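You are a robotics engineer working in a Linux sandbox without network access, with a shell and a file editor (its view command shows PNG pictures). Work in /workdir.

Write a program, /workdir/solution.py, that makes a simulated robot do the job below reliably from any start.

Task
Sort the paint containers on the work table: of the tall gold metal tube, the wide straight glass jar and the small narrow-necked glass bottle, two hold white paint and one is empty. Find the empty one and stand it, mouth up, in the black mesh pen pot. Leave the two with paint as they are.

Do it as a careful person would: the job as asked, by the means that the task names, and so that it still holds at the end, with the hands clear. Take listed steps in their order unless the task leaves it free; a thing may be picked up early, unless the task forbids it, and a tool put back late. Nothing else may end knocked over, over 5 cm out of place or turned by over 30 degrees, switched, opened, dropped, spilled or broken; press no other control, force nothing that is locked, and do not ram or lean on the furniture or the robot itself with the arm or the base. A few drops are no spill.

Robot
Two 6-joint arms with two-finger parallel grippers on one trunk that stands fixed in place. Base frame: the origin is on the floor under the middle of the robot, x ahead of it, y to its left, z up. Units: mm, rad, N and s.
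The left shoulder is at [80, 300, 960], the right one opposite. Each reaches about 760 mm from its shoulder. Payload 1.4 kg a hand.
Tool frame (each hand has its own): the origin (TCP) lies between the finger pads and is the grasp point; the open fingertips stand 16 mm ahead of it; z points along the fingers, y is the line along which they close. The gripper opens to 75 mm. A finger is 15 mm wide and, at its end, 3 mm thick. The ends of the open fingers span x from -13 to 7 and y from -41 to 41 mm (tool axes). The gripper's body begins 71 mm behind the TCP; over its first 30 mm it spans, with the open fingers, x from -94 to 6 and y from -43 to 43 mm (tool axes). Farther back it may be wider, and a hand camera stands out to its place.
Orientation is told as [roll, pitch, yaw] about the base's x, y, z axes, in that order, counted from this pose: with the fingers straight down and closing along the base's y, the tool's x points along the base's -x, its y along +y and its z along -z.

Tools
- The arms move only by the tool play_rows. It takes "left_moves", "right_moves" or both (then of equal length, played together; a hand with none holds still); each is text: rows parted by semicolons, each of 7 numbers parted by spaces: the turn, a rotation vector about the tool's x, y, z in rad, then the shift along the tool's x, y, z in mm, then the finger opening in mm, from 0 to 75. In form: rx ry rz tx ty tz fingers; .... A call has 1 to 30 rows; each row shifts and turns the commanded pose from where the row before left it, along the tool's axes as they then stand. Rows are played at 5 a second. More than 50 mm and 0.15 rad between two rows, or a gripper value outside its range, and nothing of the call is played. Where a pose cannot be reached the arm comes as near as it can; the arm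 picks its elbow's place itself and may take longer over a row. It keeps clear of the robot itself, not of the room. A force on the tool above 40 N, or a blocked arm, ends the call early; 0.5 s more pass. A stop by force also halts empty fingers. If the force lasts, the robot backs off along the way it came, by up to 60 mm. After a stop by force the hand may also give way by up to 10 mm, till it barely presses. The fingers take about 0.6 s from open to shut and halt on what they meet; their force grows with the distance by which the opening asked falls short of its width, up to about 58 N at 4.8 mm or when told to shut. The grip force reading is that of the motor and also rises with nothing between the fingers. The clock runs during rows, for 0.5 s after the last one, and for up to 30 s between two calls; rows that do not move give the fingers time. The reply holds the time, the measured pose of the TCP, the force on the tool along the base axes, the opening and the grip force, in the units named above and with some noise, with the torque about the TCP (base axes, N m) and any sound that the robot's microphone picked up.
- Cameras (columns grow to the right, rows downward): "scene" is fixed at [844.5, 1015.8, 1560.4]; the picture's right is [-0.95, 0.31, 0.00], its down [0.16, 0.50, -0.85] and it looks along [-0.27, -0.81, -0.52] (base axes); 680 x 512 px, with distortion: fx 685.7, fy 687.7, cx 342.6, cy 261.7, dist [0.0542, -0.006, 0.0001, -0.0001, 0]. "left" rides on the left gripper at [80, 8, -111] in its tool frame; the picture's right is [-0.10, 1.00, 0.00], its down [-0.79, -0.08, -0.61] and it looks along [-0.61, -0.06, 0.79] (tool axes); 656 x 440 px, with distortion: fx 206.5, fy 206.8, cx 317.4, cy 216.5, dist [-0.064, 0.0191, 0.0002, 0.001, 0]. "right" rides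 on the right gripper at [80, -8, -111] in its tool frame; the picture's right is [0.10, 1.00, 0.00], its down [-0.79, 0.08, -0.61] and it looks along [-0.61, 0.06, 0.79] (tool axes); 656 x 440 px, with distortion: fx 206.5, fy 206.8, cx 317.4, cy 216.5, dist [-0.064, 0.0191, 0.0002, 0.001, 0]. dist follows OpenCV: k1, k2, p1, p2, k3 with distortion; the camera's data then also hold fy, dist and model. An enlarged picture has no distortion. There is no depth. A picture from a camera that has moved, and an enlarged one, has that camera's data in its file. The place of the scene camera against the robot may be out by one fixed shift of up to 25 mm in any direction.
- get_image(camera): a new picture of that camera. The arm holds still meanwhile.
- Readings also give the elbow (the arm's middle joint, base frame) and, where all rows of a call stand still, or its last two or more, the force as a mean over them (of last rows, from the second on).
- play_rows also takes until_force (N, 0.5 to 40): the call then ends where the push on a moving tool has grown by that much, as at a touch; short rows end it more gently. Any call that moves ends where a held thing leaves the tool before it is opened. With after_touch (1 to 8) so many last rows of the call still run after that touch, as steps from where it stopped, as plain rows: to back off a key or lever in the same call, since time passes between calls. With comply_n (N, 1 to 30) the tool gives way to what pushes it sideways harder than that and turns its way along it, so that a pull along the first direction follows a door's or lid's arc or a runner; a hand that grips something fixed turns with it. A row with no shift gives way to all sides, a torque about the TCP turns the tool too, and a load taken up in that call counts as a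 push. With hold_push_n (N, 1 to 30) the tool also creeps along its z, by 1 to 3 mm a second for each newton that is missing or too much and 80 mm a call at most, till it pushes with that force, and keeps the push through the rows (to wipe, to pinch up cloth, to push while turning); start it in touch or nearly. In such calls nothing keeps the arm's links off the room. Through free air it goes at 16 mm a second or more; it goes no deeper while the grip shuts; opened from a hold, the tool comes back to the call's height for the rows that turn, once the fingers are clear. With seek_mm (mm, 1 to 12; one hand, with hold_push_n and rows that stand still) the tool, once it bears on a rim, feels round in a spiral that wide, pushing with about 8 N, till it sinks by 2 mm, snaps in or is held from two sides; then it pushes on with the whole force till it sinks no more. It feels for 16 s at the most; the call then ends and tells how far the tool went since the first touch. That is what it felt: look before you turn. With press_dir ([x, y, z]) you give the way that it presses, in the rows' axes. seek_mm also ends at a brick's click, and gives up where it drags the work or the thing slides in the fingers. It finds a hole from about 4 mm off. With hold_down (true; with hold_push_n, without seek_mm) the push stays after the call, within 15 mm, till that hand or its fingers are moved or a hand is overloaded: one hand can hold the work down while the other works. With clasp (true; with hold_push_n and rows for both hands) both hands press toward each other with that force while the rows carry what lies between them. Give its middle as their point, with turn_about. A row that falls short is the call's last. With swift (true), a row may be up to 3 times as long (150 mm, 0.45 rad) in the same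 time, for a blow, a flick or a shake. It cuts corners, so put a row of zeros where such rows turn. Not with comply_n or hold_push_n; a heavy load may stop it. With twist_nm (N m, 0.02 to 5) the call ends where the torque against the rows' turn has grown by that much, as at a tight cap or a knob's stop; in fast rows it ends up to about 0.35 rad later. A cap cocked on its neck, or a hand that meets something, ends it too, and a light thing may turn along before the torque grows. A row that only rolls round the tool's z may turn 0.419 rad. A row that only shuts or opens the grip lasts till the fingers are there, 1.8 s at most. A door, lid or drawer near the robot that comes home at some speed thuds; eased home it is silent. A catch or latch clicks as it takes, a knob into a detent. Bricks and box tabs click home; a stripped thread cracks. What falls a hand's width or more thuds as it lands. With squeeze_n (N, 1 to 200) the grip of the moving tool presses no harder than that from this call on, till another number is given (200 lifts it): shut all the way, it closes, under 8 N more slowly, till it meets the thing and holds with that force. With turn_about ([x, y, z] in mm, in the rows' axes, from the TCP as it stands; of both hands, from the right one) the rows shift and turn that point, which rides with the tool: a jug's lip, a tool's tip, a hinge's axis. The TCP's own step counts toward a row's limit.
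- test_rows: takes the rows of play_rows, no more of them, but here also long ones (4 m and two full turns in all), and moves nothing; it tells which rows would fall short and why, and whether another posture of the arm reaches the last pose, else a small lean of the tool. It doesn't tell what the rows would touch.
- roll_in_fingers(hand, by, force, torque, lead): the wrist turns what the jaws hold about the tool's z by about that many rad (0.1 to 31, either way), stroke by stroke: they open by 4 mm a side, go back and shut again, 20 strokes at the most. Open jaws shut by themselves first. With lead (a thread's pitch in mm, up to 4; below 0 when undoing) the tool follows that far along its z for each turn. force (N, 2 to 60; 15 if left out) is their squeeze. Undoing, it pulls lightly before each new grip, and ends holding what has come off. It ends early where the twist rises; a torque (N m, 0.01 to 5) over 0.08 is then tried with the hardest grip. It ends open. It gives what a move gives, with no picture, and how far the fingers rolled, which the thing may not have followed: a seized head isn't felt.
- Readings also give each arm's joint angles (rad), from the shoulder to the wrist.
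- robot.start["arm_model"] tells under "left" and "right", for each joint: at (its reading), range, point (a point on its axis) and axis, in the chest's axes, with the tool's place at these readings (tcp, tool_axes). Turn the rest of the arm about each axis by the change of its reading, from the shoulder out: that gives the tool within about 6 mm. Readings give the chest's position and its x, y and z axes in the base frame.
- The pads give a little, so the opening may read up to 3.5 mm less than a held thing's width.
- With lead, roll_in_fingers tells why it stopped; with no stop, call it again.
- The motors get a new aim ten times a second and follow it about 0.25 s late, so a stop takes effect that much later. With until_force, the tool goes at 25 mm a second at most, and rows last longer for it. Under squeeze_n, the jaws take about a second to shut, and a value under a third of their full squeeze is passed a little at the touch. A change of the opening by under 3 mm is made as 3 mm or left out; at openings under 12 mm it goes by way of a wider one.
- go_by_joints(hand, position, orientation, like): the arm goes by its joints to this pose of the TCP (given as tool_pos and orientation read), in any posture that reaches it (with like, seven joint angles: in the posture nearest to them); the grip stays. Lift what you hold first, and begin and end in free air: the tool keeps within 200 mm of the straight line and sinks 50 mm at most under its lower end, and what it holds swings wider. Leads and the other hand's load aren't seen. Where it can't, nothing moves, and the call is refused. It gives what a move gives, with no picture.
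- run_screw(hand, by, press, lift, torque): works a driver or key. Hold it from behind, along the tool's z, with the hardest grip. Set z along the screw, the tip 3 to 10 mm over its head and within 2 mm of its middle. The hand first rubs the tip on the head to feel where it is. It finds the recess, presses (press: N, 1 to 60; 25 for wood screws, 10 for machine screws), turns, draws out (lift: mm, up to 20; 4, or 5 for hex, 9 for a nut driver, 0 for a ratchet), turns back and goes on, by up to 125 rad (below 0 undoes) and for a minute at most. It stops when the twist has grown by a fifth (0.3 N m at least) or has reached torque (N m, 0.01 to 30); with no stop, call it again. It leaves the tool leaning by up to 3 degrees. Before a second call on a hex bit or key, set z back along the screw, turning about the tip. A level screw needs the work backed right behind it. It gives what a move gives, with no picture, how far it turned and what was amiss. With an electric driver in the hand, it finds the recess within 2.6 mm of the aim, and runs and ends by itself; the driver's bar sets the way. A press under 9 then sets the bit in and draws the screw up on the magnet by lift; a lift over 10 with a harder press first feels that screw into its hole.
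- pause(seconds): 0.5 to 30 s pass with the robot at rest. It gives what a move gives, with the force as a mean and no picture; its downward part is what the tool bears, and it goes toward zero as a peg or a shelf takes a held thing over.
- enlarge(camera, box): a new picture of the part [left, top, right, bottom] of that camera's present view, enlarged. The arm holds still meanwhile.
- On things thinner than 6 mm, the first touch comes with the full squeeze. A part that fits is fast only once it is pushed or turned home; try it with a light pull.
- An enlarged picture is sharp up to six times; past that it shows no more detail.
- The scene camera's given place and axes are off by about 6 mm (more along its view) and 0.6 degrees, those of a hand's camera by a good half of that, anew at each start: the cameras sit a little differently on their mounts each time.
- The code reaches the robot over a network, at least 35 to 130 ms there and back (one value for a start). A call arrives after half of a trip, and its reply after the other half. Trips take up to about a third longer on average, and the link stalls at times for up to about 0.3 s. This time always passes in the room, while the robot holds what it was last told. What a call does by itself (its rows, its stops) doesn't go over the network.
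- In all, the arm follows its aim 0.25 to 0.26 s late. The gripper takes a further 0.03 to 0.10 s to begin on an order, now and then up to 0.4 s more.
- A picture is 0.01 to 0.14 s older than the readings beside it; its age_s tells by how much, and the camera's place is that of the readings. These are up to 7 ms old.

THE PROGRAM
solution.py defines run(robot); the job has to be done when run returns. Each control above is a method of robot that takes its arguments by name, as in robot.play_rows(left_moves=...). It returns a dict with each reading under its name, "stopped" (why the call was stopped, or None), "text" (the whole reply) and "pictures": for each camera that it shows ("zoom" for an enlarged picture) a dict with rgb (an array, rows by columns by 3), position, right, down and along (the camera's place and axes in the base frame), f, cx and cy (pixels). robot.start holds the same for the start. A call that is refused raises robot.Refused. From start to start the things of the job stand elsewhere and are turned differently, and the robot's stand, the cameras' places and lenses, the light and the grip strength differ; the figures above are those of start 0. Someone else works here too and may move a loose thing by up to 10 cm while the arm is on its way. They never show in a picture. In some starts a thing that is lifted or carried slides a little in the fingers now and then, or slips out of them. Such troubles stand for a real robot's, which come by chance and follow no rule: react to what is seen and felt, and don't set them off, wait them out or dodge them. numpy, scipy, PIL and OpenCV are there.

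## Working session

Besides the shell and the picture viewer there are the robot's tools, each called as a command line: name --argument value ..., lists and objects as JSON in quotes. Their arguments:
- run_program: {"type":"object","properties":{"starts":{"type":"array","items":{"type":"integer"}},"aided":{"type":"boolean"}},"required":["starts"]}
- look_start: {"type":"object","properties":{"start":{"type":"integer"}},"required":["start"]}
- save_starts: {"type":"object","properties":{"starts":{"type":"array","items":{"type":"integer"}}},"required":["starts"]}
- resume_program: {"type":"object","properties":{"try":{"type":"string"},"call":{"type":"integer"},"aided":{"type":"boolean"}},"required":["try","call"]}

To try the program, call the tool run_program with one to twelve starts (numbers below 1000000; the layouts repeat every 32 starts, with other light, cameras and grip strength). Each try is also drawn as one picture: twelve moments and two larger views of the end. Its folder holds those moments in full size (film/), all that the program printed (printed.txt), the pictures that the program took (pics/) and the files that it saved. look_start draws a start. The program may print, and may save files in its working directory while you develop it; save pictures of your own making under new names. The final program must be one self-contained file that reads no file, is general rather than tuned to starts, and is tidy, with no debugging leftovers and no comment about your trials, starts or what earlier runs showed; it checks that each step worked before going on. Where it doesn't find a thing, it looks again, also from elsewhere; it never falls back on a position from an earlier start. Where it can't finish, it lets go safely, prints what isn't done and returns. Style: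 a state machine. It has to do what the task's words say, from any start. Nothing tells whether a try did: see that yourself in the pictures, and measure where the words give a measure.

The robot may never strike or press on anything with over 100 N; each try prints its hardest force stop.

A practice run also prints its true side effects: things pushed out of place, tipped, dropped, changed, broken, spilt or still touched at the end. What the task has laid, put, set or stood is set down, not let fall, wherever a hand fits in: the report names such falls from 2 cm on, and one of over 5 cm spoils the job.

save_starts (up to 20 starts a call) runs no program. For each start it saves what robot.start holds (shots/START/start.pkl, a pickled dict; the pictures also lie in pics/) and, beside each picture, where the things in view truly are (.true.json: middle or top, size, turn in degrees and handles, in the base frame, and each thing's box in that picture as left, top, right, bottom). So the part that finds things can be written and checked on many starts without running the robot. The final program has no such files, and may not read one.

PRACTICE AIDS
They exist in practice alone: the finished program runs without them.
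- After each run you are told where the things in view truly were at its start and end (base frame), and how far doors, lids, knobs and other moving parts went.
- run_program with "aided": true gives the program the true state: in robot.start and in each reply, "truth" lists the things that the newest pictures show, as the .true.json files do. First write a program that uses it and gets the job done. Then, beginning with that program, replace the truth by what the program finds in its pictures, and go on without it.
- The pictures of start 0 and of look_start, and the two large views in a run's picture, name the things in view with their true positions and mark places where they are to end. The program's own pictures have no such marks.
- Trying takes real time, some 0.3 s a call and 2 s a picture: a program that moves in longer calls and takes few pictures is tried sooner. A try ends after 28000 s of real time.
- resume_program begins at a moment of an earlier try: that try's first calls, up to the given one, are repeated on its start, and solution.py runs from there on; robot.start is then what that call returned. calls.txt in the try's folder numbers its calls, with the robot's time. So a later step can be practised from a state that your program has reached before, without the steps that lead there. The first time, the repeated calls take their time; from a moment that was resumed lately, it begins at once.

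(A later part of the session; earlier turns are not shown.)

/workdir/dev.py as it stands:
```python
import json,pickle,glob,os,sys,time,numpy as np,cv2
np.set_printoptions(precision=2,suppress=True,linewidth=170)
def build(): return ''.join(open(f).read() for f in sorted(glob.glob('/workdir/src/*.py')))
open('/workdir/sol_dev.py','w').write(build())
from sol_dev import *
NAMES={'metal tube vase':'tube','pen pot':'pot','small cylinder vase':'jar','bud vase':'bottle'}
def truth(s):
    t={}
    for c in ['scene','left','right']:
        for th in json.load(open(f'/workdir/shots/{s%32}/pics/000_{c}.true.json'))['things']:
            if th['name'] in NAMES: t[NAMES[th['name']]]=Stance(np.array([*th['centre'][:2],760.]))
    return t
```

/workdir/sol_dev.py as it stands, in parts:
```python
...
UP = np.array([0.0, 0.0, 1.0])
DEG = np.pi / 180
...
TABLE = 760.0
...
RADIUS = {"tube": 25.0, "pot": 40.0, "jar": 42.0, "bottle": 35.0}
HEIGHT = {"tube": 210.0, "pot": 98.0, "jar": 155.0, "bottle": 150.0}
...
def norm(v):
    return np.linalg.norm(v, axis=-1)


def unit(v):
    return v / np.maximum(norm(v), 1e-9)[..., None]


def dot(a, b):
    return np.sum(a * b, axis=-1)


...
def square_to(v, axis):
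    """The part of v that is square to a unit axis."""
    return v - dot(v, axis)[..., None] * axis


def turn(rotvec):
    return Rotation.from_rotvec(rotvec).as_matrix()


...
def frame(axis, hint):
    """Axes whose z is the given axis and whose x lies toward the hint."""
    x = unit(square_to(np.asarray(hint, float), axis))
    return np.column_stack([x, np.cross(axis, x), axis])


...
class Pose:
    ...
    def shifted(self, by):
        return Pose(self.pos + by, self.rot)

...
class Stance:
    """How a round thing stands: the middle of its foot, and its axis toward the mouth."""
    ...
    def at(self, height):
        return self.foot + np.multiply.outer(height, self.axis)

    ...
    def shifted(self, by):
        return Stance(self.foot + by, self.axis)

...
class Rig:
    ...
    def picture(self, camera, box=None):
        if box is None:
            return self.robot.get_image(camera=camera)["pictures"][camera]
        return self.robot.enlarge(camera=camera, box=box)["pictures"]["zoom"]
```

View /workdir/runs/006_start2/film.png

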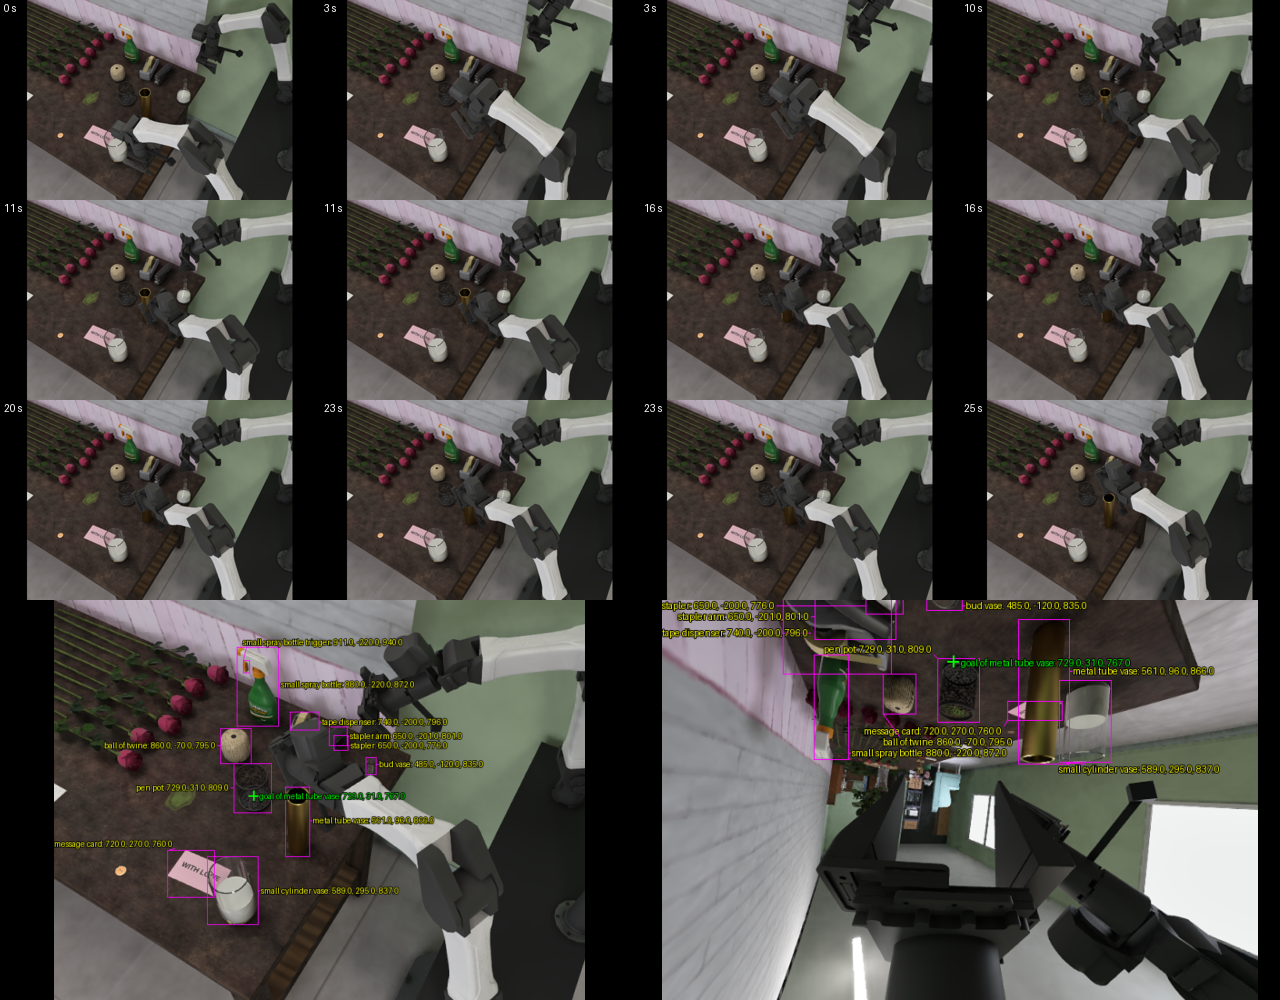

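```bash
cd /workdir; cat > src/e_vision.py <<'E'

# ---------------------------------------------------------------- seeing

# Each thing's tell-tale colour, and the parts that have it as (radius, from height, to height,
# 1 for a solid or -1 for a hole). Of the glass containers it is the paint that shows.
LOOKS = {"tube": ("gold", [(25, 0, 210, 1)]),
         "pot": ("grey", [(40, 92, 98, 1), (36.5, 92, 98, -1), (40, 0, 7, 1)]),
         "jar": ("white", [(39, 9, 78, 1)]),
         "bottle": ("white", [(31, 8, 42, 1)])}
WORK_AREA = np.array([[420.0, 870.0], [-340.0, 470.0]])


def ramp(value, low, high):
    return np.clip((value - low) / (high - low), 0, 1)


def grid(xs, ys, zs):
    return np.stack(np.meshgrid(xs, ys, zs, indexing="ij"), axis=-1).reshape(-1, 3).astype(float)


class View:
    """One picture with its camera's data, and colour maps measured against the table's brown."""

    def __init__(self, camera, picture, tool=None, table=None):
        self.camera, self.tool = camera, tool
        self.eye = np.array(picture["position"], float)
        self.axes = np.column_stack([picture[key] for key in ("right", "down", "along")])
        self.focal = np.array([picture["f"], picture.get("fy", picture["f"])])
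        self.centre = np.array([picture["cx"], picture["cy"]])
        self.lens = picture.get("dist", np.zeros(5))
        self.size = np.array(picture["rgb"].shape[1::-1])
        red, green, blue = cv2.split(np.log(
            cv2.GaussianBlur(picture["rgb"].astype(np.float32), (0, 0), 0.9) + 8))
        tones = np.dstack([(red + green + blue) / 3, red - green, green - blue])
        self.table = self.table_tone(tones) if table is None else table
        light, red, yellow = cv2.split(tones - self.table.astype(np.float32))
        self.maps = {
            "gold": ramp(yellow, 0.1, 0.45) * ramp(red, -0.24, -0.14) * ramp(red, 0.5, 0.35),
            "grey": ramp(red, -0.02, -0.14) * ramp(yellow, 0.2, 0.08) * ramp(light, 1.0, 0.6),
            "white": (ramp(light, 0.35, 0.8) * ramp(abs(red + 0.16), 0.13, 0.08)
                      * ramp(abs(yellow + 0.04), 0.16, 0.1))}

    def table_tone(self, tones):
        pixels, inside = self.project(grid(range(500, 900, 8), range(-200, 300, 8), [TABLE]))
        found = tones[tuple(pixels[inside].astype(int).T[::-1])]
        brown = (found[:, 0] < 4.4) & (found[:, 1] > 0.07) & (found[:, 1] < 0.35) & (found[:, 2] < 0.25)
        return np.median(found[brown], axis=0) if brown.sum() > 50 else np.array([3.8, 0.18, 0.09])

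    def project(self, points):
        """The pixels of points, and whether they lie in the picture."""
        seen = (points - self.eye) @ self.axes
        depth = np.maximum(seen[..., 2], 1.0)
        x, y = seen[..., 0] / depth, seen[..., 1] / depth
        k1, k2, p1, p2, _ = self.lens
        if k1:
            square = np.minimum(x * x + y * y, 6.0)
            radial = 1 + square * (k1 + k2 * square)
            x, y = (x * radial + 2 * p1 * x * y + p2 * (square + 2 * x * x),
                    y * radial + 2 * p2 * x * y + p1 * (square + 2 * y * y))
        u, v = x * self.focal[0] + self.centre[0], y * self.focal[1] + self.centre[1]
        inside = (u >= 1) & (v >= 1) & (u <= self.size[0] - 2) & (v <= self.size[1] - 2)
        return np.stack([u, v], axis=-1), inside

    def sample(self, colour, points):
        """A colour map at a table of points, and whether each is in the picture."""
        pixels, inside = self.project(points)
        pixels = np.clip(pixels, -5, 5000).astype(np.float32)
        return cv2.remap(self.maps[colour], pixels, None, cv2.INTER_LINEAR), inside

    def box_round(self, points):
        """The part of the picture that holds these points, if there is one."""
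        pixels, inside = self.project(points)
        low, high = np.maximum(pixels.min(axis=0), 0), np.minimum(pixels.max(axis=0), self.size)
        if not inside.any() or min(high - low) < 12:
            return None
        return [int(value) for value in (*low, *high)]


def outline(name, stance, eye, spacing):
    """Points along a thing's outline as seen from the eye, and the directions out of it."""
    axes = frame(stance.axis, eye - stance.foot)
    away, _, above = axes.T @ (eye - stance.foot)
    all_points, all_normals = [], []
    for radius, low, high, solid in LOOKS[name][1]:
        graze = np.arccos(min(radius / away, 1))
        count = int(2 * np.pi * radius / spacing)
        angles = (np.arange(count) + 0.5) * 2 * np.pi / count - np.pi
        parts = []
        for height, cap_shows in ((high, above > high), (low, above < low)):
            arc = angles[((abs(angles) < graze) != cap_shows) == (solid > 0)]
            parts += [(a, height, -np.sin(a), np.cos(a), 0) for a in arc]
        for height in np.arange(low + spacing, high - spacing / 2, spacing):
            parts += [(-graze, height, 0, 0, 1), (graze, height, 0, 0, 1)]
        parts = np.array(parts).reshape(-1, 5)
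        local = np.column_stack([radius * np.cos(parts[:, 0]), radius * np.sin(parts[:, 0]), parts[:, 1]])
        points = stance.foot + local @ axes.T
        normals = unit(np.cross(points - eye, parts[:, 2:] @ axes.T))
        outward_sign = np.sign(dot(normals, points - stance.at((low + high) / 2)))
        all_points.append(points)
        all_normals.append(normals * (solid * outward_sign)[:, None])
    return np.vstack(all_points), np.vstack(all_normals)


def scan(view, name, stance, offsets):
    """How well a thing's outline matches the picture at each of these offsets from a stance."""
    colour = LOOKS[name][0]
    points, normals = outline(name, stance, view.eye, 16)
    inset, outset = (2.5, 5.0) if name == "pot" else (7.0, 7.0)
    inner, seen = view.sample(colour, offsets[:, None] + (points - inset * normals))
    outer, also_seen = view.sample(colour, offsets[:, None] + (points + outset * normals))
    return ((inner * (1.25 - outer) - 0.25 * outer) * (seen & also_seen)).mean(axis=1)


def find_edges(view, colour, points, normals, reach):
    """How far out from each point its colour ends, how clearly, and whether it is in view."""
    pixel = np.median(norm(points - view.eye)) / view.focal[0]
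    step = max(0.6 * pixel, reach / 20)
    width, count = max(2, round(max(2 * pixel, 1.8) / step)), int(np.ceil(reach / step))
    along = np.arange(-count - width - 1, count + width + 2) * step
    lines = points[:, None] + along[None, :, None] * normals[:, None]
    beside = 1.2 * unit(np.cross(points - view.eye, normals))[:, None]
    samples = [view.sample(colour, lines + side * beside) for side in (0, -1, 1)]
    profile, inside = np.mean([values for values, _ in samples], axis=0), samples[0][1]
    kernel = np.r_[np.ones(width), 0, -np.ones(width)] / width
    windows = np.lib.stride_tricks.sliding_window_view
    drop = (windows(profile, len(kernel), axis=1) @ kernel) * windows(inside, len(kernel), axis=1).all(-1)
    along = along[width:-width]
    best = 1 + np.argmax((drop * (1 - 0.35 * (along / along[-1]) ** 2))[:, 1:-1], axis=1)
    before, peak, after = (drop[np.arange(len(points)), best + i] for i in (-1, 0, 1))
    fine = np.clip(0.5 * (before - after) / np.minimum(before - 2 * peak + after, -1e-3), -1, 1)
    return along[best] + fine * step, peak, inside[:, inside.shape[1] // 2]


@dataclass
class Sighting:
    """A thing's stance as one picture has it, with the weight of its shift and turn (6 x 6)."""
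    view: View
    name: str
    stance: Stance
    weight: np.ndarray
    quality: float
    in_view: float


def deviation(name, stance, other):
    """The shift of the middle and the turn of the axis that take the other stance to this one."""
    half = HEIGHT[name] / 2
    return np.r_[stance.at(half) - other.at(half), np.cross(other.axis, stance.axis)]


def fit(view, name, guess, tilt_doubt=5 * DEG):
    """Lay a thing's outline on the edges of its colour, beginning at a guess."""
    colour, half, stance = LOOKS[name][0], HEIGHT[name] / 2, guess
    prior = np.diag(1 / np.r_[np.full(3, 30.0), np.full(3, tilt_doubt)] ** 2)
    distance = norm(guess.at(half) - view.eye)
    noise = max(0.3, 0.5 * distance / view.focal[0]) * (2 if colour == "white" else 1)
    for reach in (12, 9, 6, 4, 3, 2.5):
        reach = max(reach, 4 * noise)
        points, normals = outline(name, stance, view.eye, 5)
        offsets, clarity, inside = find_edges(view, colour, points, normals, reach)
        slopes = np.hstack([normals, np.cross(points - stance.at(half), normals)])
        trust, change = ramp(clarity, 0.15, 0.45), np.zeros(6)
        for scale in np.maximum(np.array([1.5, 0.9, 0.6, 0.45]) * reach, 3 * noise):
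            agree = trust * np.maximum(1 - ((offsets - slopes @ change) / scale) ** 2, 0) ** 2
            weight = slopes.T @ (slopes * agree[:, None]) / (2 * max(noise, scale / 4)) ** 2
            pull = slopes.T @ (agree * offsets) / (2 * max(noise, scale / 4)) ** 2
            change = np.linalg.solve(weight + prior, pull - prior @ deviation(name, stance, guess))
        axis = turn(change[3:]) @ stance.axis
        stance = Stance(stance.at(half) + change[:3] - half * axis, axis)
    # However many edges agree, a small bias in all of them shows as an error of distance.
    ray = unit(stance.at(half) - view.eye)
    bias = np.diag(np.r_[np.full(3, noise), np.full(3, 0.5 * DEG)] ** 2)
    bias[:3, :3] += np.outer(ray, ray) * (distance * max(0.008, 0.4 * noise / RADIUS[name])) ** 2
    weight = weight @ np.linalg.inv(np.eye(6) + bias @ weight)
    return Sighting(view, name, stance, (weight + weight.T) / 2,
                    agree.sum() / max(inside.sum(), 0.5 * len(points)), inside.mean())


def best_fit(view, name, scored, tries):
    """Fit at the best few distinct places of (score, stance) pairs and keep the best result."""
    starts = []
    for score, stance in sorted(scored, key=lambda pair: -pair[0]):
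        apart = all(norm(np.cross(stance.at(h) - old.at(h), unit(old.at(h) - view.eye))) > 14
                    for old in starts for h in [HEIGHT[name] / 2])
        if score > 0.06 and apart and len(starts) < tries:
            starts.append(stance)
    return max((fit(view, name, start) for start in starts), key=lambda s: s.quality, default=None)


def look_near(view, name, guess, spread):
    """Look for a thing within some mm of where it should be."""
    ray = unit(guess.at(HEIGHT[name] / 2) - view.eye)
    steps = np.arange(-spread, spread + 1, 4)
    offsets = grid(steps, steps, (-spread, 0, spread)) @ frame(ray, guess.axis).T
    scores = scan(view, name, guess, offsets)
    return best_fit(view, name, [(scores[i], guess.shifted(offsets[i]))
                                 for i in np.argsort(-scores)[:40]], 2)


def look_all_over(view, name, table_height, height_doubt):
    """Look for an upright thing anywhere in the work area."""
    steps, scored = np.arange(-42, 43, 6), []
    offsets = grid(steps, steps, np.array([-1, 0, 1]) * height_doubt)
    for foot in grid(*(np.arange(low + 45, high, 90) for low, high in WORK_AREA), [table_height]):
        if view.project(foot + np.vstack([offsets[::37], offsets[::37] + HEIGHT[name] * UP]))[1].any():
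            scores = scan(view, name, Stance(foot), offsets)
            scored.append((scores.max(), Stance(foot + offsets[scores.argmax()])))
    return best_fit(view, name, scored, 4)

E
cat > t_det.py <<'E'
from dev import *
res={n:[] for n in LOOKS}
t0=time.time()
for s in range(40):
    d=pickle.load(open(f'shots/{s}/start.pkl','rb'));T=truth(s);v=View('scene',d['pictures']['scene'])
    line='%2d'%s
    for n in LOOKS:
        g=look_all_over(v,n,TABLE,18)
        if g is None: line+=' | %s none'%n;continue
        h=HEIGHT[n]/2 if n in('tube','pot') else 35.;e=g.stance.at(h)-T[n].at(h);ray=unit(T[n].at(h)-v.eye)
        line+=' | %s q%.2f v%.1f lat %4.1f dep %4.0f'%(n[:3],g.quality,g.in_view,norm(square_to(e,ray)),e@ray)
    print(line)
print(time.time()-t0)
E
python3 t_det.py
```

```text
 0 | tub q0.83 v1.0 lat 12.7 dep   67 | pot q0.34 v1.0 lat 12.6 dep    4 | jar q0.66 v1.0 lat 10.2 dep  -23 | bot q0.79 v1.0 lat 14.5 dep  -71
 1 | tub q0.86 v1.0 lat 19.4 dep   88 | pot q0.72 v1.0 lat 11.4 dep   -1 | jar q0.54 v0.8 lat 298.5 dep -249 | bot q0.71 v1.0 lat 13.0 dep  -35
 2 | tub q0.73 v1.0 lat 32.2 dep   62 | pot q0.60 v1.0 lat 18.9 dep  -27 | jar q0.78 v1.0 lat 14.7 dep   -9 | bot q0.87 v1.0 lat 20.9 dep  -39
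 3 | tub q0.84 v1.0 lat 16.7 dep   83 | pot q0.66 v1.0 lat 15.7 dep   -5 | jar q0.60 v1.0 lat 15.9 dep   -5 | bot q0.42 v1.0 lat 292.6 dep    2
 4 | tub q0.86 v1.0 lat 10.2 dep   76 | pot q0.59 v1.0 lat  9.2 dep  -13 | jar q0.63 v1.0 lat  5.8 dep  -44 | bot q0.65 v1.0 lat  9.9 dep  -10
 5 | tub q0.80 v1.0 lat  1.9 dep   21 | pot q0.25 v1.0 lat  0.6 dep  -15 | jar q0.64 v1.0 lat  5.7 dep  -79 | bot q0.51 v1.0 lat  3.2 dep  -29
 6 | tub q0.82 v1.0 lat 14.5 dep   52 | pot q0.64 v1.0 lat 15.8 dep  -15 | jar q0.82 v0.6 lat 12.1 dep  -30 | bot q0.80 v1.0 lat 15.6 dep  -48
 7 | tub q0.85 v1.0 lat 30.7 dep   75 | pot q0.64 v1.0 lat 22.9 dep  -23 | jar q0.83 v1.0 lat 21.6 dep  -62 | bot q0.84 v1.0 lat 27.6 dep  -35
 8 | tub q0.52 v0.7 lat  8.7 dep   37 | pot q0.53 v1.0 lat  8.6 dep  -15 | jar q0.67 v1.0 lat  7.1 dep  -34 | bot q0.74 v1.0 lat  9.6 dep   -4
 9 | tub q0.89 v1.0 lat  9.8 dep   44 | pot q0.58 v1.0 lat  8.2 dep  -17 | jar q0.62 v1.0 lat 10.6 dep  -38 | bot q0.65 v1.0 lat 10.8 dep  -36
10 | tub q0.87 v1.0 lat 25.4 dep    9 | pot q0.56 v1.0 lat 12.5 dep  -29 | jar q0.45 v1.0 lat 234.7 dep  235 | bot q0.77 v1.0 lat 12.2 dep  -56
11 | tub q0.84 v1.0 lat 28.7 dep   74 | pot q0.71 v1.0 lat 27.6 dep   14 | jar q0.64 v1.0 lat 24.5 dep  -33 | bot q0.75 v1.0 lat 26.7 dep  -28
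12 | tub q0.87 v1.0 lat 24.3 dep   57 | pot q0.64 v1.0 lat 19.4 dep  -22 | jar q0.61 v1.0 lat 19.8 dep  -61 | bot q0.48 v1.0 lat 22.0 dep  -11
13 | tub q0.60 v1.0 lat 11.8 dep   63 | pot q0.69 v1.0 lat 19.3 dep  -13 | jar q0.57 v1.0 lat 23.2 dep  -25 | bot q0.80 v1.0 lat 19.8 dep  -29
14 | tub q0.86 v1.0 lat 21.2 dep   65 | pot q0.42 v1.0 lat 20.8 dep    4 | jar q0.81 v1.0 lat 16.2 dep  -47 | bot q0.50 v1.0 lat 26.8 dep   40
15 | tub q0.91 v1.0 lat 13.6 dep   58 | pot q0.48 v1.0 lat 15.6 dep  -39 | jar q0.64 v1.0 lat 14.1 dep -119 | bot q0.83 v1.0 lat  9.4 dep  -63
16 | tub q0.82 v1.0 lat 25.4 dep   61 | pot q0.58 v1.0 lat 21.1 dep   -1 | jar q0.46 v1.0 lat 16.1 dep  -13 | bot q0.84 v1.0 lat 21.8 dep  -30
17 | tub q0.87 v1.0 lat 26.3 dep   78 | pot q0.76 v1.0 lat 24.8 dep   -3 | jar q0.59 v1.0 lat 21.3 dep  -12 | bot q0.68 v1.0 lat 25.5 dep  -22
18 | tub q0.65 v1.0 lat 29.7 dep   60 | pot q0.66 v1.0 lat 17.6 dep  -20 | jar q0.45 v1.0 lat 286.9 dep  177 | bot q0.84 v1.0 lat 15.4 dep  -53
19 | tub q0.83 v1.0 lat 17.0 dep   90 | pot q0.41 v1.0 lat 22.9 dep  -20 | jar q0.70 v1.0 lat 21.5 dep   22 | bot q0.92 v1.0 lat 22.9 dep  -47
20 | tub q0.85 v1.0 lat 33.5 dep   35 | pot q0.34 v1.0 lat 186.5 dep -319 | jar q0.95 v1.0 lat 31.7 dep  -16 | bot q0.39 v1.0 lat 131.2 dep -192
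21 | tub q0.89 v1.0 lat  9.5 dep   57 | pot q0.65 v1.0 lat  6.5 dep  -15 | jar q0.80 v1.0 lat  9.7 dep  -34 | bot q0.86 v1.0 lat  8.9 dep  -61
22 | tub q0.87 v1.0 lat 16.3 dep   51 | pot q0.68 v1.0 lat 18.6 dep  -16 | jar q0.84 v0.7 lat 11.7 dep  -35 | bot q0.73 v1.0 lat 18.6 dep  -10
23 | tub q0.85 v1.0 lat  9.2 dep  115 | pot q0.55 v1.0 lat  9.7 dep  -12 | jar q0.57 v1.0 lat  9.6 dep  -36 | bot q0.82 v1.0 lat  8.9 dep  -50
24 | tub q0.80 v1.0 lat 20.1 dep   67 | pot q0.65 v1.0 lat 17.0 dep  -26 | jar q0.76 v1.0 lat 13.1 dep  -54 | bot q0.79 v1.0 lat 18.2 dep  -52
25 | tub q0.84 v1.0 lat 32.0 dep   76 | pot q0.69 v1.0 lat 31.0 dep    2 | jar q0.64 v1.0 lat 27.4 dep  -30 | bot q0.83 v1.0 lat 32.1 dep  -36
26 | tub q0.82 v1.0 lat 14.6 dep   61 | pot q0.51 v1.0 lat 23.6 dep   14 | jar q0.85 v1.0 lat 20.3 dep  -12 | bot q0.85 v1.0 lat 23.4 dep  -48
27 | tub q0.85 v1.0 lat 12.2 dep   85 | pot q0.68 v1.0 lat 16.8 dep  -14 | jar q0.73 v1.0 lat 17.3 dep   25 | bot q0.79 v1.0 lat 16.0 dep  -32
28 | tub q0.78 v1.0 lat 36.6 dep   32 | pot q0.60 v1.0 lat 27.8 dep    1 | jar q0.87 v1.0 lat 22.9 dep  -27 | bot q0.82 v1.0 lat 27.7 dep  -36
29 | tub q0.75 v1.0 lat 17.7 dep   45 | pot q0.64 v1.0 lat 13.8 dep  -31 | jar q0.77 v1.0 lat 16.6 dep  -16 | bot q0.80 v1.0 lat 15.5 dep  -37
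30 | tub q0.87 v1.0 lat 14.9 dep   65 | pot q0.65 v1.0 lat 14.7 dep  -15 | jar q0.47 v1.0 lat 325.9 dep  -55 | bot q0.66 v1.0 lat 13.7 dep  -39
31 | tub q0.81 v1.0 lat 17.7 dep   51 | pot q0.43 v1.0 lat 11.7 dep   40 | jar q0.93 v1.0 lat 13.8 dep  -39 | bot q0.74 v1.0 lat 10.3 dep   -3
32 | tub q0.72 v1.0 lat 11.4 dep   48 | pot q0.57 v1.0 lat  9.0 dep   -2 | jar q0.52 v1.0 lat 12.4 dep  -40 | bot q0.81 v1.0 lat  7.3 dep  -66
33 | tub q0.85 v1.0 lat  4.2 dep   68 | pot q0.60 v1.0 lat 12.7 dep  -15 | jar q0.44 v0.7 lat 12.3 dep   21 | bot q0.84 v1.0 lat 11.3 dep  -38
34 | tub q0.85 v1.0 lat 27.6 dep   47 | pot q0.60 v1.0 lat 22.9 dep   -9 | jar q0.85 v0.9 lat 23.7 dep  -22 | bot q0.57 v1.0 lat 236.4 dep  -17
35 | tub q0.84 v1.0 lat 15.6 dep   57 | pot q0.64 v1.0 lat 14.5 dep  -36 | jar q0.68 v1.0 lat 11.6 dep  -67 | bot q0.63 v1.0 lat 14.4 dep  -27
36 | tub q0.84 v1.0 lat 15.7 dep  103 | pot q0.55 v1.0 lat 13.8 dep  -10 | jar q0.61 v1.0 lat 11.6 dep  -37 | bot q0.70 v1.0 lat 13.3 dep  -31
37 | tub q0.78 v1.0 lat 19.1 dep   34 | pot q0.51 v1.0 lat 15.8 dep  -21 | jar q0.73 v1.0 lat 15.6 dep  -50 | bot q0.36 v1.0 lat 125.7 dep  -59
38 | tub q0.80 v1.0 lat 16.0 dep   46 | pot q0.64 v1.0 lat 15.0 dep  -15 | jar q0.84 v0.8 lat 10.4 dep  -42 | bot q0.81 v1.0 lat 14.2 dep  -49
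39 | tub q0.87 v1.0 lat  3.6 dep   36 | pot q0.65 v1.0 lat  0.8 dep  -19 | jar q0.84 v0.5 lat  5.1 dep  -20 | bot q0.86 v1.0 lat  3.2 dep  -64
17.119312524795532
```

```bash
cd /workdir; ls; ls runs; wc -l src/*.py; cat src/a_head.py src/b_body.py
```

```text
an1.py
an2.py
an3.py
an4.py
dev.py
e1.py
e2.py
e3.py
explib.py
mont.py
pics
rec.py
runs
shots
showlog.py
sol_dev.py
solution.py
src
start0
t_det.py
t_plan.py
tab.py
v
003_start0
004_start0
004_start23
004_start5
005_start0
005_start23
005_start7
006_start1
006_start18
006_start2
006_start20
006_start27
006_start36
006_start4
006_start8
  116 src/a_head.py
  107 src/b_body.py
  171 src/c_plan.py
   74 src/d_rig.py
  209 src/e_vision.py
  677 total
"""Stand the empty paint container in the black mesh pen pot.

Lengths are in mm and angles in rad, in the robot's base frame.
"""
from dataclasses import dataclass, field
from itertools import product

import cv2
import numpy as np
from scipy.optimize import least_squares
from scipy.spatial.transform import Rotation

HANDS = ("left", "right")
UP = np.array([0.0, 0.0, 1.0])
DEG = np.pi / 180

# The workplace and the things of the job.
TABLE = 760.0
LOW_CLUTTER = TABLE + 78
WALL_SIDE = -400.0
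RADIUS = {"tube": 25.0, "pot": 40.0, "jar": 42.0, "bottle": 35.0}
HEIGHT = {"tube": 210.0, "pot": 98.0, "jar": 155.0, "bottle": 150.0}
POT_FLOOR = 4.0


# ---------------------------------------------------------------- geometry

def norm(v):
    return np.linalg.norm(v, axis=-1)


def unit(v):
    return v / np.maximum(norm(v), 1e-9)[..., None]


def dot(a, b):
    return np.sum(a * b, axis=-1)


def level(v):
    """The horizontal part of a vector."""
    return v * (1 - UP)


def square_to(v, axis):
    """The part of v that is square to a unit axis."""
    return v - dot(v, axis)[..., None] * axis


def turn(rotvec):
    return Rotation.from_rotvec(rotvec).as_matrix()


def turn_between(start, end):
    """The rotation vector, in base axes, that takes one attitude to another."""
    return Rotation.from_matrix(end @ start.T).as_rotvec()


def frame(axis, hint):
    """Axes whose z is the given axis and whose x lies toward the hint."""
    x = unit(square_to(np.asarray(hint, float), axis))
    return np.column_stack([x, np.cross(axis, x), axis])


def limited(v, most):
    return v * min(1.0, most / max(norm(v), 1e-9))


@dataclass
class Pose:
    pos: np.ndarray
    rot: np.ndarray

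    def __matmul__(self, other):
        return Pose(self.pos + self.rot @ other.pos, self.rot @ other.rot)

    def inverse(self):
        return Pose(-self.rot.T @ self.pos, self.rot.T)

    def shifted(self, by):
        return Pose(self.pos + by, self.rot)

    def toward(self, other, share):
        return Pose(self.pos + share * (other.pos - self.pos),
                    turn(share * turn_between(self.rot, other.rot)) @ self.rot)


@dataclass
class Stance:
    """How a round thing stands: the middle of its foot, and its axis toward the mouth."""
    foot: np.ndarray
    axis: np.ndarray = field(default_factory=UP.copy)

    def at(self, height):
        return self.foot + np.multiply.outer(height, self.axis)

    def moved(self, pose):
        return Stance(pose.pos + pose.rot @ self.foot, pose.rot @ self.axis)

    def shifted(self, by):
        return Stance(self.foot + by, self.axis)

    @property
    def tilt(self):
        return np.arccos(np.clip(self.axis[2], -1, 1))


def sweep(poses, step, angle_step):
    """Poses at even steps along straight legs through the given ones, without the first."""
    out = []
    for a, b in zip(poses, poses[1:]):
        size = max(norm(b.pos - a.pos) / step, norm(turn_between(a.rot, b.rot)) / angle_step)
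        count = max(1, int(np.ceil(size)))
        out += [a.toward(b, (i + 1) / count) for i in range(count)]
    return out


# ---------------------------------------------------------------- the robot's body

ARM_BASE = {"left": np.array([60.0, 300.0, 960.0]), "right": np.array([60.0, -300.0, 960.0])}
SHOULDER_OUT, UPPER_ARM, FOREARM, WRIST_LINK, FOREARM_KINK = 20.0, 264.0, 252.3, 74.0, 0.24
WRIST_IN_TOOL = np.array([-44.0, 0.0, -166.3])
CAMERA_IN_TOOL = np.array([80.0, 0.0, -111.0])
FINGERS_DOWN = np.diag([-1.0, 1.0, -1.0])
OPEN = 75.0

# Balls (x, y, z, radius) in the tool frame that enclose the open fingers and the rest of the hand.
FINGER_BALLS = [(x, side * y, z, r) for side in (-1, 1) for x, y, z, r in
                [(-3, 40, 7, 10), (-9, 46, -14, 15), (-14, 53, -42, 20), (-45, 53, -52, 20),
                 (-72, 53, -62, 18)]]
BODY_BALLS = [(-18, -22, -84, 25), (-18, 22, -84, 25), (-70, -22, -84, 27), (-70, 22, -84, 27),
              (-44, 0, -122, 33), (-44, 0, -166, 36), (-108, 0, -166, 42),
              (8, 0, -118, 12), (32, 0, -118, 12), (56, 0, -118, 14), (85, 0, -118, 25)]
HAND_BALLS = np.array(FINGER_BALLS + BODY_BALLS, float)
ARM_SHARES = np.linspace(0, 1, 6)
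BALL_RADII = np.r_[HAND_BALLS[:, 3], np.full(2 * len(ARM_SHARES), 45.0)]


def posture(hand, poses):
    """For each tool pose: the room left in reach and joints (mm), and the middles of the balls."""
    pos, rot = np.array([p.pos for p in poses]), np.array([p.rot for p in poses])
    wrist, ahead = pos + rot @ WRIST_IN_TOOL, rot[:, :, 2]
    out = unit(level(wrist - ARM_BASE[hand]))
    side = np.cross(UP, out)
    link = unit(square_to(ahead, side))
    shoulder, knuckle = ARM_BASE[hand] + SHOULDER_OUT * out, wrist - WRIST_LINK * link
    span = knuckle - shoulder
    length = norm(span)

    def slope(v):
        return np.arctan2(dot(v, out), v[:, 2])

    spread = (UPPER_ARM ** 2 + length ** 2 - FOREARM ** 2) / (2 * UPPER_ARM * length)
    lift = slope(span) - np.arccos(np.clip(spread, -1, 1))
    elbow = shoulder + UPPER_ARM * (np.sin(lift)[:, None] * out + np.cos(lift)[:, None] * UP)
    pitch = slope(link) - slope(knuckle - elbow) - FOREARM_KINK
    pitch = (pitch + np.pi) % (2 * np.pi) - np.pi
    yaw = np.arcsin(np.clip(dot(ahead, side), -1, 1))
    roll = np.arccos(np.clip(dot(np.cross(side, link), rot[:, :, 0]), -1, 1))
    joint_room = np.min([1.53 - abs(pitch), 1.35 - abs(yaw), 2.05 - roll, lift + 0.6], axis=0)
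    room = np.min([UPPER_ARM + FOREARM - length, length - 170, 200 * joint_room], axis=0)
    shares = ARM_SHARES[None, :, None]
    balls = np.concatenate([pos[:, None] + np.einsum("nij,kj->nki", rot, HAND_BALLS[:, :3]),
                            knuckle[:, None] + shares * (elbow - knuckle)[:, None],
                            elbow[:, None] + shares * (shoulder - elbow)[:, None]], axis=1)
    return room, balls


def balls_at(hand, poses):
    """The arm at these poses as rows of x, y, z, radius."""
    middles = posture(hand, poses)[1]
    return np.column_stack([middles.reshape(-1, 3), np.tile(BALL_RADII, len(poses))])


def pointing(heading, pitch):
    """Tool axes with the fingers toward a level heading and pitched down, closing level."""
    z = np.cos(pitch) * heading - np.sin(pitch) * UP
    return frame(z, -np.sin(pitch) * heading - np.cos(pitch) * UP)


def outward(hand, point, swing=0.0):
    """The level direction from an arm's base to a point, swung to the left by an angle."""
    return turn(swing * UP) @ unit(level(point - ARM_BASE[hand]))


def gap_to_thing(points, name, stance):
    """Distance from points to the cylinder that encloses a thing."""
    offset = points - stance.at(HEIGHT[name] / 2)
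    radial = norm(square_to(offset, stance.axis)) - RADIUS[name]
    axial = abs(dot(offset, stance.axis)) - HEIGHT[name] / 2
    outside = np.hypot(np.maximum(radial, 0), np.maximum(axial, 0))
    return outside + np.minimum(np.maximum(radial, axial), 0)


@dataclass
class Surroundings:
    """What an arm has to keep clear of."""
    things: dict
    balls: np.ndarray
    floor: float = LOW_CLUTTER - 15

    def without(self, *names):
        rest = {name: stance for name, stance in self.things.items() if name not in names}
        return Surroundings(rest, self.balls, self.floor)

    def gap(self, points):
        gaps = [points[..., 1] - WALL_SIDE]
        gaps += [gap_to_thing(points, name, stance) for name, stance in self.things.items()]
        if len(self.balls):
            apart = norm(points[..., None, :] - self.balls[:, :3]) - self.balls[:, 3]
            gaps.append(apart.min(axis=-1))
        return np.min(gaps, axis=0)

    def margins(self, hand, poses, held=None):
        """For each pose: the room in reach, and the clearance of the arm and a held tube."""
        room, balls = posture(hand, poses)
        gaps = np.minimum(self.gap(balls), balls[..., 2] - self.floor)
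        clear = (gaps - BALL_RADII).min(axis=1)
        if held is not None:
            spine = np.array([held.moved(p).at(np.linspace(18, 190, 6)) for p in poses])
            clear = np.minimum(clear, self.gap(spine).min(axis=1) - RADIUS["tube"] - 2)
        return room, clear
```

```bash
cd /workdir; cat src/c_plan.py src/d_rig.py
```

```text
# ---------------------------------------------------------------- planning

GRIP_HEIGHT = 172.0
GRIP_DEPTH = 8.0
STANDOFF = 85.0
HOVER = 24.0
SWINGS = np.arange(-60, 61, 10) * DEG
LEANS = np.array([(0, 0), (4, 1), (7, 3), (10, 5)]) * DEG


def merit(room, clear):
    """How good the tightest spot of a move is; below zero it can't be done safely."""
    room, clear = np.min(room), np.min(clear)
    if room < 3 or clear < 6:
        return min(room - 3, 0) + min(clear - 6, 0)
    return 80 * (1 - np.exp(-room / 18)) + 90 * (1 - np.exp(-clear / 20))


def grip_at(pitch, height=GRIP_HEIGHT):
    """The tube in the tool frame, held from the side by fingers that slant toward its foot."""
    axis = np.array([-np.cos(pitch), 0.0, -np.sin(pitch)])
    return Stance(-GRIP_DEPTH * UP - height * axis, axis)


def tool_for(grip, stance, heading):
    """The tool pose, coming from the heading, at which a tube so gripped has this stance."""
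    rot = frame(stance.axis, heading) @ frame(grip.axis, UP).T
    return Pose(stance.foot - rot @ grip.foot, rot)


def backed(pose, distance):
    return pose.shifted(-distance * pose.rot[:, 2])


@dataclass
class Placing:
    """How the hand stands over the pot. A lean, foot away from the robot, lends it reach."""
    heading: np.ndarray
    lean: float
    seated_lean: float

    def stance(self, pot, height):
        """The tube with its foot at a height over the pot's floor."""
        rim = HEIGHT["pot"] - POT_FLOOR
        lean = np.interp(height, (0, rim), (self.seated_lean, self.lean))
        axis = np.cos(lean) * UP - np.sin(lean) * self.heading
        inside = max(rim - height, 0) / 2
        return Stance(pot.at(POT_FLOOR + height + inside) - inside * axis, axis)

    def tool(self, grip, pot, height):
        return tool_for(grip, self.stance(pot, height), self.heading)


HOVER_HEIGHT = HEIGHT["pot"] - POT_FLOOR + HOVER


def plan_placing(hand, grip, around):
    """The best way to put a tube so gripped into the pot, and its merit."""
    pot, options = around.things["pot"], []
    for swing, (lean, seated_lean) in product(SWINGS, LEANS):
        placing = Placing(outward(hand, pot.foot, swing), lean, seated_lean)
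        poses = [placing.tool(grip, pot, height) for height in (HOVER_HEIGHT, 45, 0)]
        poses.append(backed(poses[-1], STANDOFF))
        value = merit(*around.without("tube").margins(hand, poses))
        options.append((value, value - 8 * abs(swing) - 80 * lean, placing))
    value, _, placing = max(options, key=lambda option: (option[0] > 0, option[1]))
    return value, placing


def plan_approach(hand, grip, around):
    """The best heading from which to take the standing tube with this grip, and its merit."""
    tube, options = around.things["tube"], []
    for swing in SWINGS:
        heading = outward(hand, tube.foot, swing)
        pose = tool_for(grip, tube, heading)
        poses = [backed(pose, STANDOFF), backed(pose, STANDOFF / 2), pose, pose.shifted(50 * UP)]
        value = merit(*around.without("tube").margins(hand, poses))
        options.append((value, value - 8 * abs(swing), heading))
    value, _, heading = max(options, key=lambda option: (option[0] > 0, option[1]))
    return value, heading


def plan_route(hand, start, goal, around, held=None):
    """The best of several ways from start to goal, level or over the top, and its merit."""
    ways = [[start, goal]]
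    for rise, pull in product((0, 35, 70, 120, 170), (0, 50, 110)):
        cruise = max(start.pos[2], goal.pos[2]) + rise
        for end_pull in {0, pull / 2}:
            vias = []
            for share, back in ((0, end_pull), (0.5, pull), (1, end_pull)):
                via = start.toward(goal, share)
                vias.append(via.shifted((cruise - via.pos[2]) * UP - back * outward(hand, via.pos)))
            ways.append([start, *vias, goal])
    options = []
    for way in ways:
        poses = sweep(way, 25, 0.15)
        room, clear = around.margins(hand, [start] + poses, held)
        # A tight spot at the start is no reason to stay there, as long as it gets no tighter.
        room[(room >= room[0] - 1) & (room < 4)] = 4
        clear[(clear >= clear[0] - 1) & (clear < 7)] = 7
        value = merit(room, clear)
        options.append((value, value - 0.35 * len(poses), way))
    value, _, way = max(options, key=lambda option: (option[0] > 0, option[1]))
    return value, way


@dataclass
class Plan:
    hand: str
    grip: Stance
    heading: np.ndarray
    placing: Placing


def plan_job(around):
    """Choose the hand and the grip that serve best at the tube, at the pot and between them."""
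    tube, pot, options = around.things["tube"], around.things["pot"], []
    for hand, pitch in product(HANDS, np.arange(-5, 36, 5) * DEG):
        grip = grip_at(pitch)
        at_tube, heading = plan_approach(hand, grip, around)
        if at_tube <= 0:
            continue
        at_pot, placing = plan_placing(hand, grip, around)
        if at_pot > 0:
            value = min(at_tube, at_pot) + 0.2 * (at_tube + at_pot) + 25 * pitch - 80 * placing.lean
            options.append((value, Plan(hand, grip, heading, placing)))
    best = None
    for value, plan in sorted(options, key=lambda option: -option[0])[:5]:
        between, _ = plan_route(plan.hand, tool_for(plan.grip, tube, plan.heading).shifted(30 * UP),
                                plan.placing.tool(plan.grip, pot, HOVER_HEIGHT),
                                around.without("tube"), plan.grip)
        if between > 0 and (best is None or value + 0.5 * between > best[0]):
            best = (value + 0.5 * between, plan)


def watching(hand, target, swing, elevation, distance):
    """The tool pose whose camera sees the target from there, clear of its own fingers."""
    heading = outward(hand, target, swing)
    rot = pointing(heading, elevation + 12 * DEG)
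    eye = target - distance * (np.cos(elevation) * heading - np.sin(elevation) * UP)
    return Pose(eye - rot @ CAMERA_IN_TOOL, rot)


def sight_gap(eye, target, around):
    """By how much the line of sight misses what stands round, short of the target itself."""
    line = target + np.multiply.outer(np.arange(50, min(norm(eye - target), 900), 20),
                                      unit(eye - target))
    return around.gap(line).min()


def plan_watch(hand, target, around, scene_eye, avoid=()):
    """A pose from which a hand sees the target without blocking the scene camera."""
    options = []
    for swing, elevation, distance in product(np.arange(-45, 46, 15) * DEG,
                                              np.array([25, 35, 45]) * DEG, (360, 440, 520)):
        pose = watching(hand, target, swing, elevation, distance)
        room, clear = around.margins(hand, [pose])
        if room[0] < 12 or clear[0] < 35:
            continue
        eye = pose.pos + pose.rot @ CAMERA_IN_TOOL
        sight = sight_gap(eye, target, around.without("pot"))
        scene_sight = sight_gap(scene_eye, target, Surroundings({}, balls_at(hand, [pose])))
        parallax = norm(np.cross(unit(eye - target), unit(scene_eye - target)))
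        value = (min(clear[0], 80) + 1.5 * min(sight, 50) + 0.7 * min(scene_sight, 60)
                 + 50 * min(parallax, 0.7) - 0.06 * distance - 8 * abs(swing))
        value -= sum(max(0, 160 - norm(pose.pos - old.pos)) for old in avoid)
        options.append((value, pose))
    return [pose for _, pose in sorted(options, key=lambda option: -option[0])]


# ---------------------------------------------------------------- the robot's controls

class Stopped(Exception):
    """A move ended early."""


class Rig:
    """The robot's controls in terms of poses. It keeps track of what each hand was last told."""

    def __init__(self, robot):
        self.robot = robot
        self.readings = dict(robot.start)
        self.command = {hand: self.pose(hand) for hand in HANDS}
        self.fingers = dict.fromkeys(HANDS, OPEN)

    def pose(self, hand):
        attitude = Rotation.from_euler("xyz", self.readings[hand + "_orientation"]).as_matrix()
        return Pose(np.array(self.readings[hand + "_tool_pos"], float), attitude @ FINGERS_DOWN)

    def opening(self, hand):
        return self.readings[hand + "_opening"]

    def play(self, ways, **options):
        """Command one pose a row for each hand named. The lists are of equal length."""
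        for first in range(0, len(next(iter(ways.values()))), 30):
            moves = {}
            for hand, poses in ways.items():
                rows = []
                for pose in poses[first:first + 30]:
                    step = self.command[hand].inverse() @ pose
                    row = [*Rotation.from_matrix(step.rot).as_rotvec(), *step.pos]
                    rows.append(" ".join(f"{value:.5f}" for value in row + [self.fingers[hand]]))
                    self.command[hand] = pose
                moves[hand + "_moves"] = "; ".join(rows)
            reply = self.robot.play_rows(**moves, **options)
            self.readings.update(reply)
            if reply["stopped"] or "out of reach" in reply["text"]:
                self.command.update({hand: self.pose(hand) for hand in ways})
            if reply["stopped"]:
                raise Stopped(reply["stopped"])

    def travel(self, hand, way, step=28.0):
        """Go through the poses of a way, and ease into the last."""
        poses = sweep([self.command[hand], *way[1:]], step, step / 250)
        before = poses[-2] if len(poses) > 1 else self.command[hand]
        self.play({hand: poses[:-1] + [before.toward(poses[-1], s) for s in (0.6, 0.9, 1)]})

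    def nudge(self, hand, target, step=12.0, **options):
        """Go from the measured pose to a target close by, keeping the lead that the joints need."""
        now, told = self.pose(hand), self.command[hand]
        lead = Pose(limited(told.pos - now.pos, 30), turn(limited(turn_between(now.rot, told.rot), 0.07)))
        aim = Pose(target.pos + lead.pos, lead.rot @ target.rot)
        self.play({hand: sweep([told, aim], step, step / 250)}, **options)

    def settle(self, hand, target, point=np.zeros(3), tolerance=2.0, tries=3):
        """Take out what friction and sag leave, as it shows at a point that rides with the tool."""
        for _ in range(tries):
            now = self.pose(hand)
            miss = target.pos - now.pos + (target.rot - now.rot) @ point
            if norm(miss) < tolerance and norm(turn_between(now.rot, target.rot)) < 0.025:
                return
            self.nudge(hand, now.toward(target, 0.8))

    def set_fingers(self, hand, openings, **options):
        for opening in openings:
            self.fingers[hand] = opening
            self.play({hand: [self.command[hand]]}, **options)

    def picture(self, camera, box=None):
        if box is None:
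            return self.robot.get_image(camera=camera)["pictures"][camera]
        return self.robot.enlarge(camera=camera, box=box)["pictures"]["zoom"]
```

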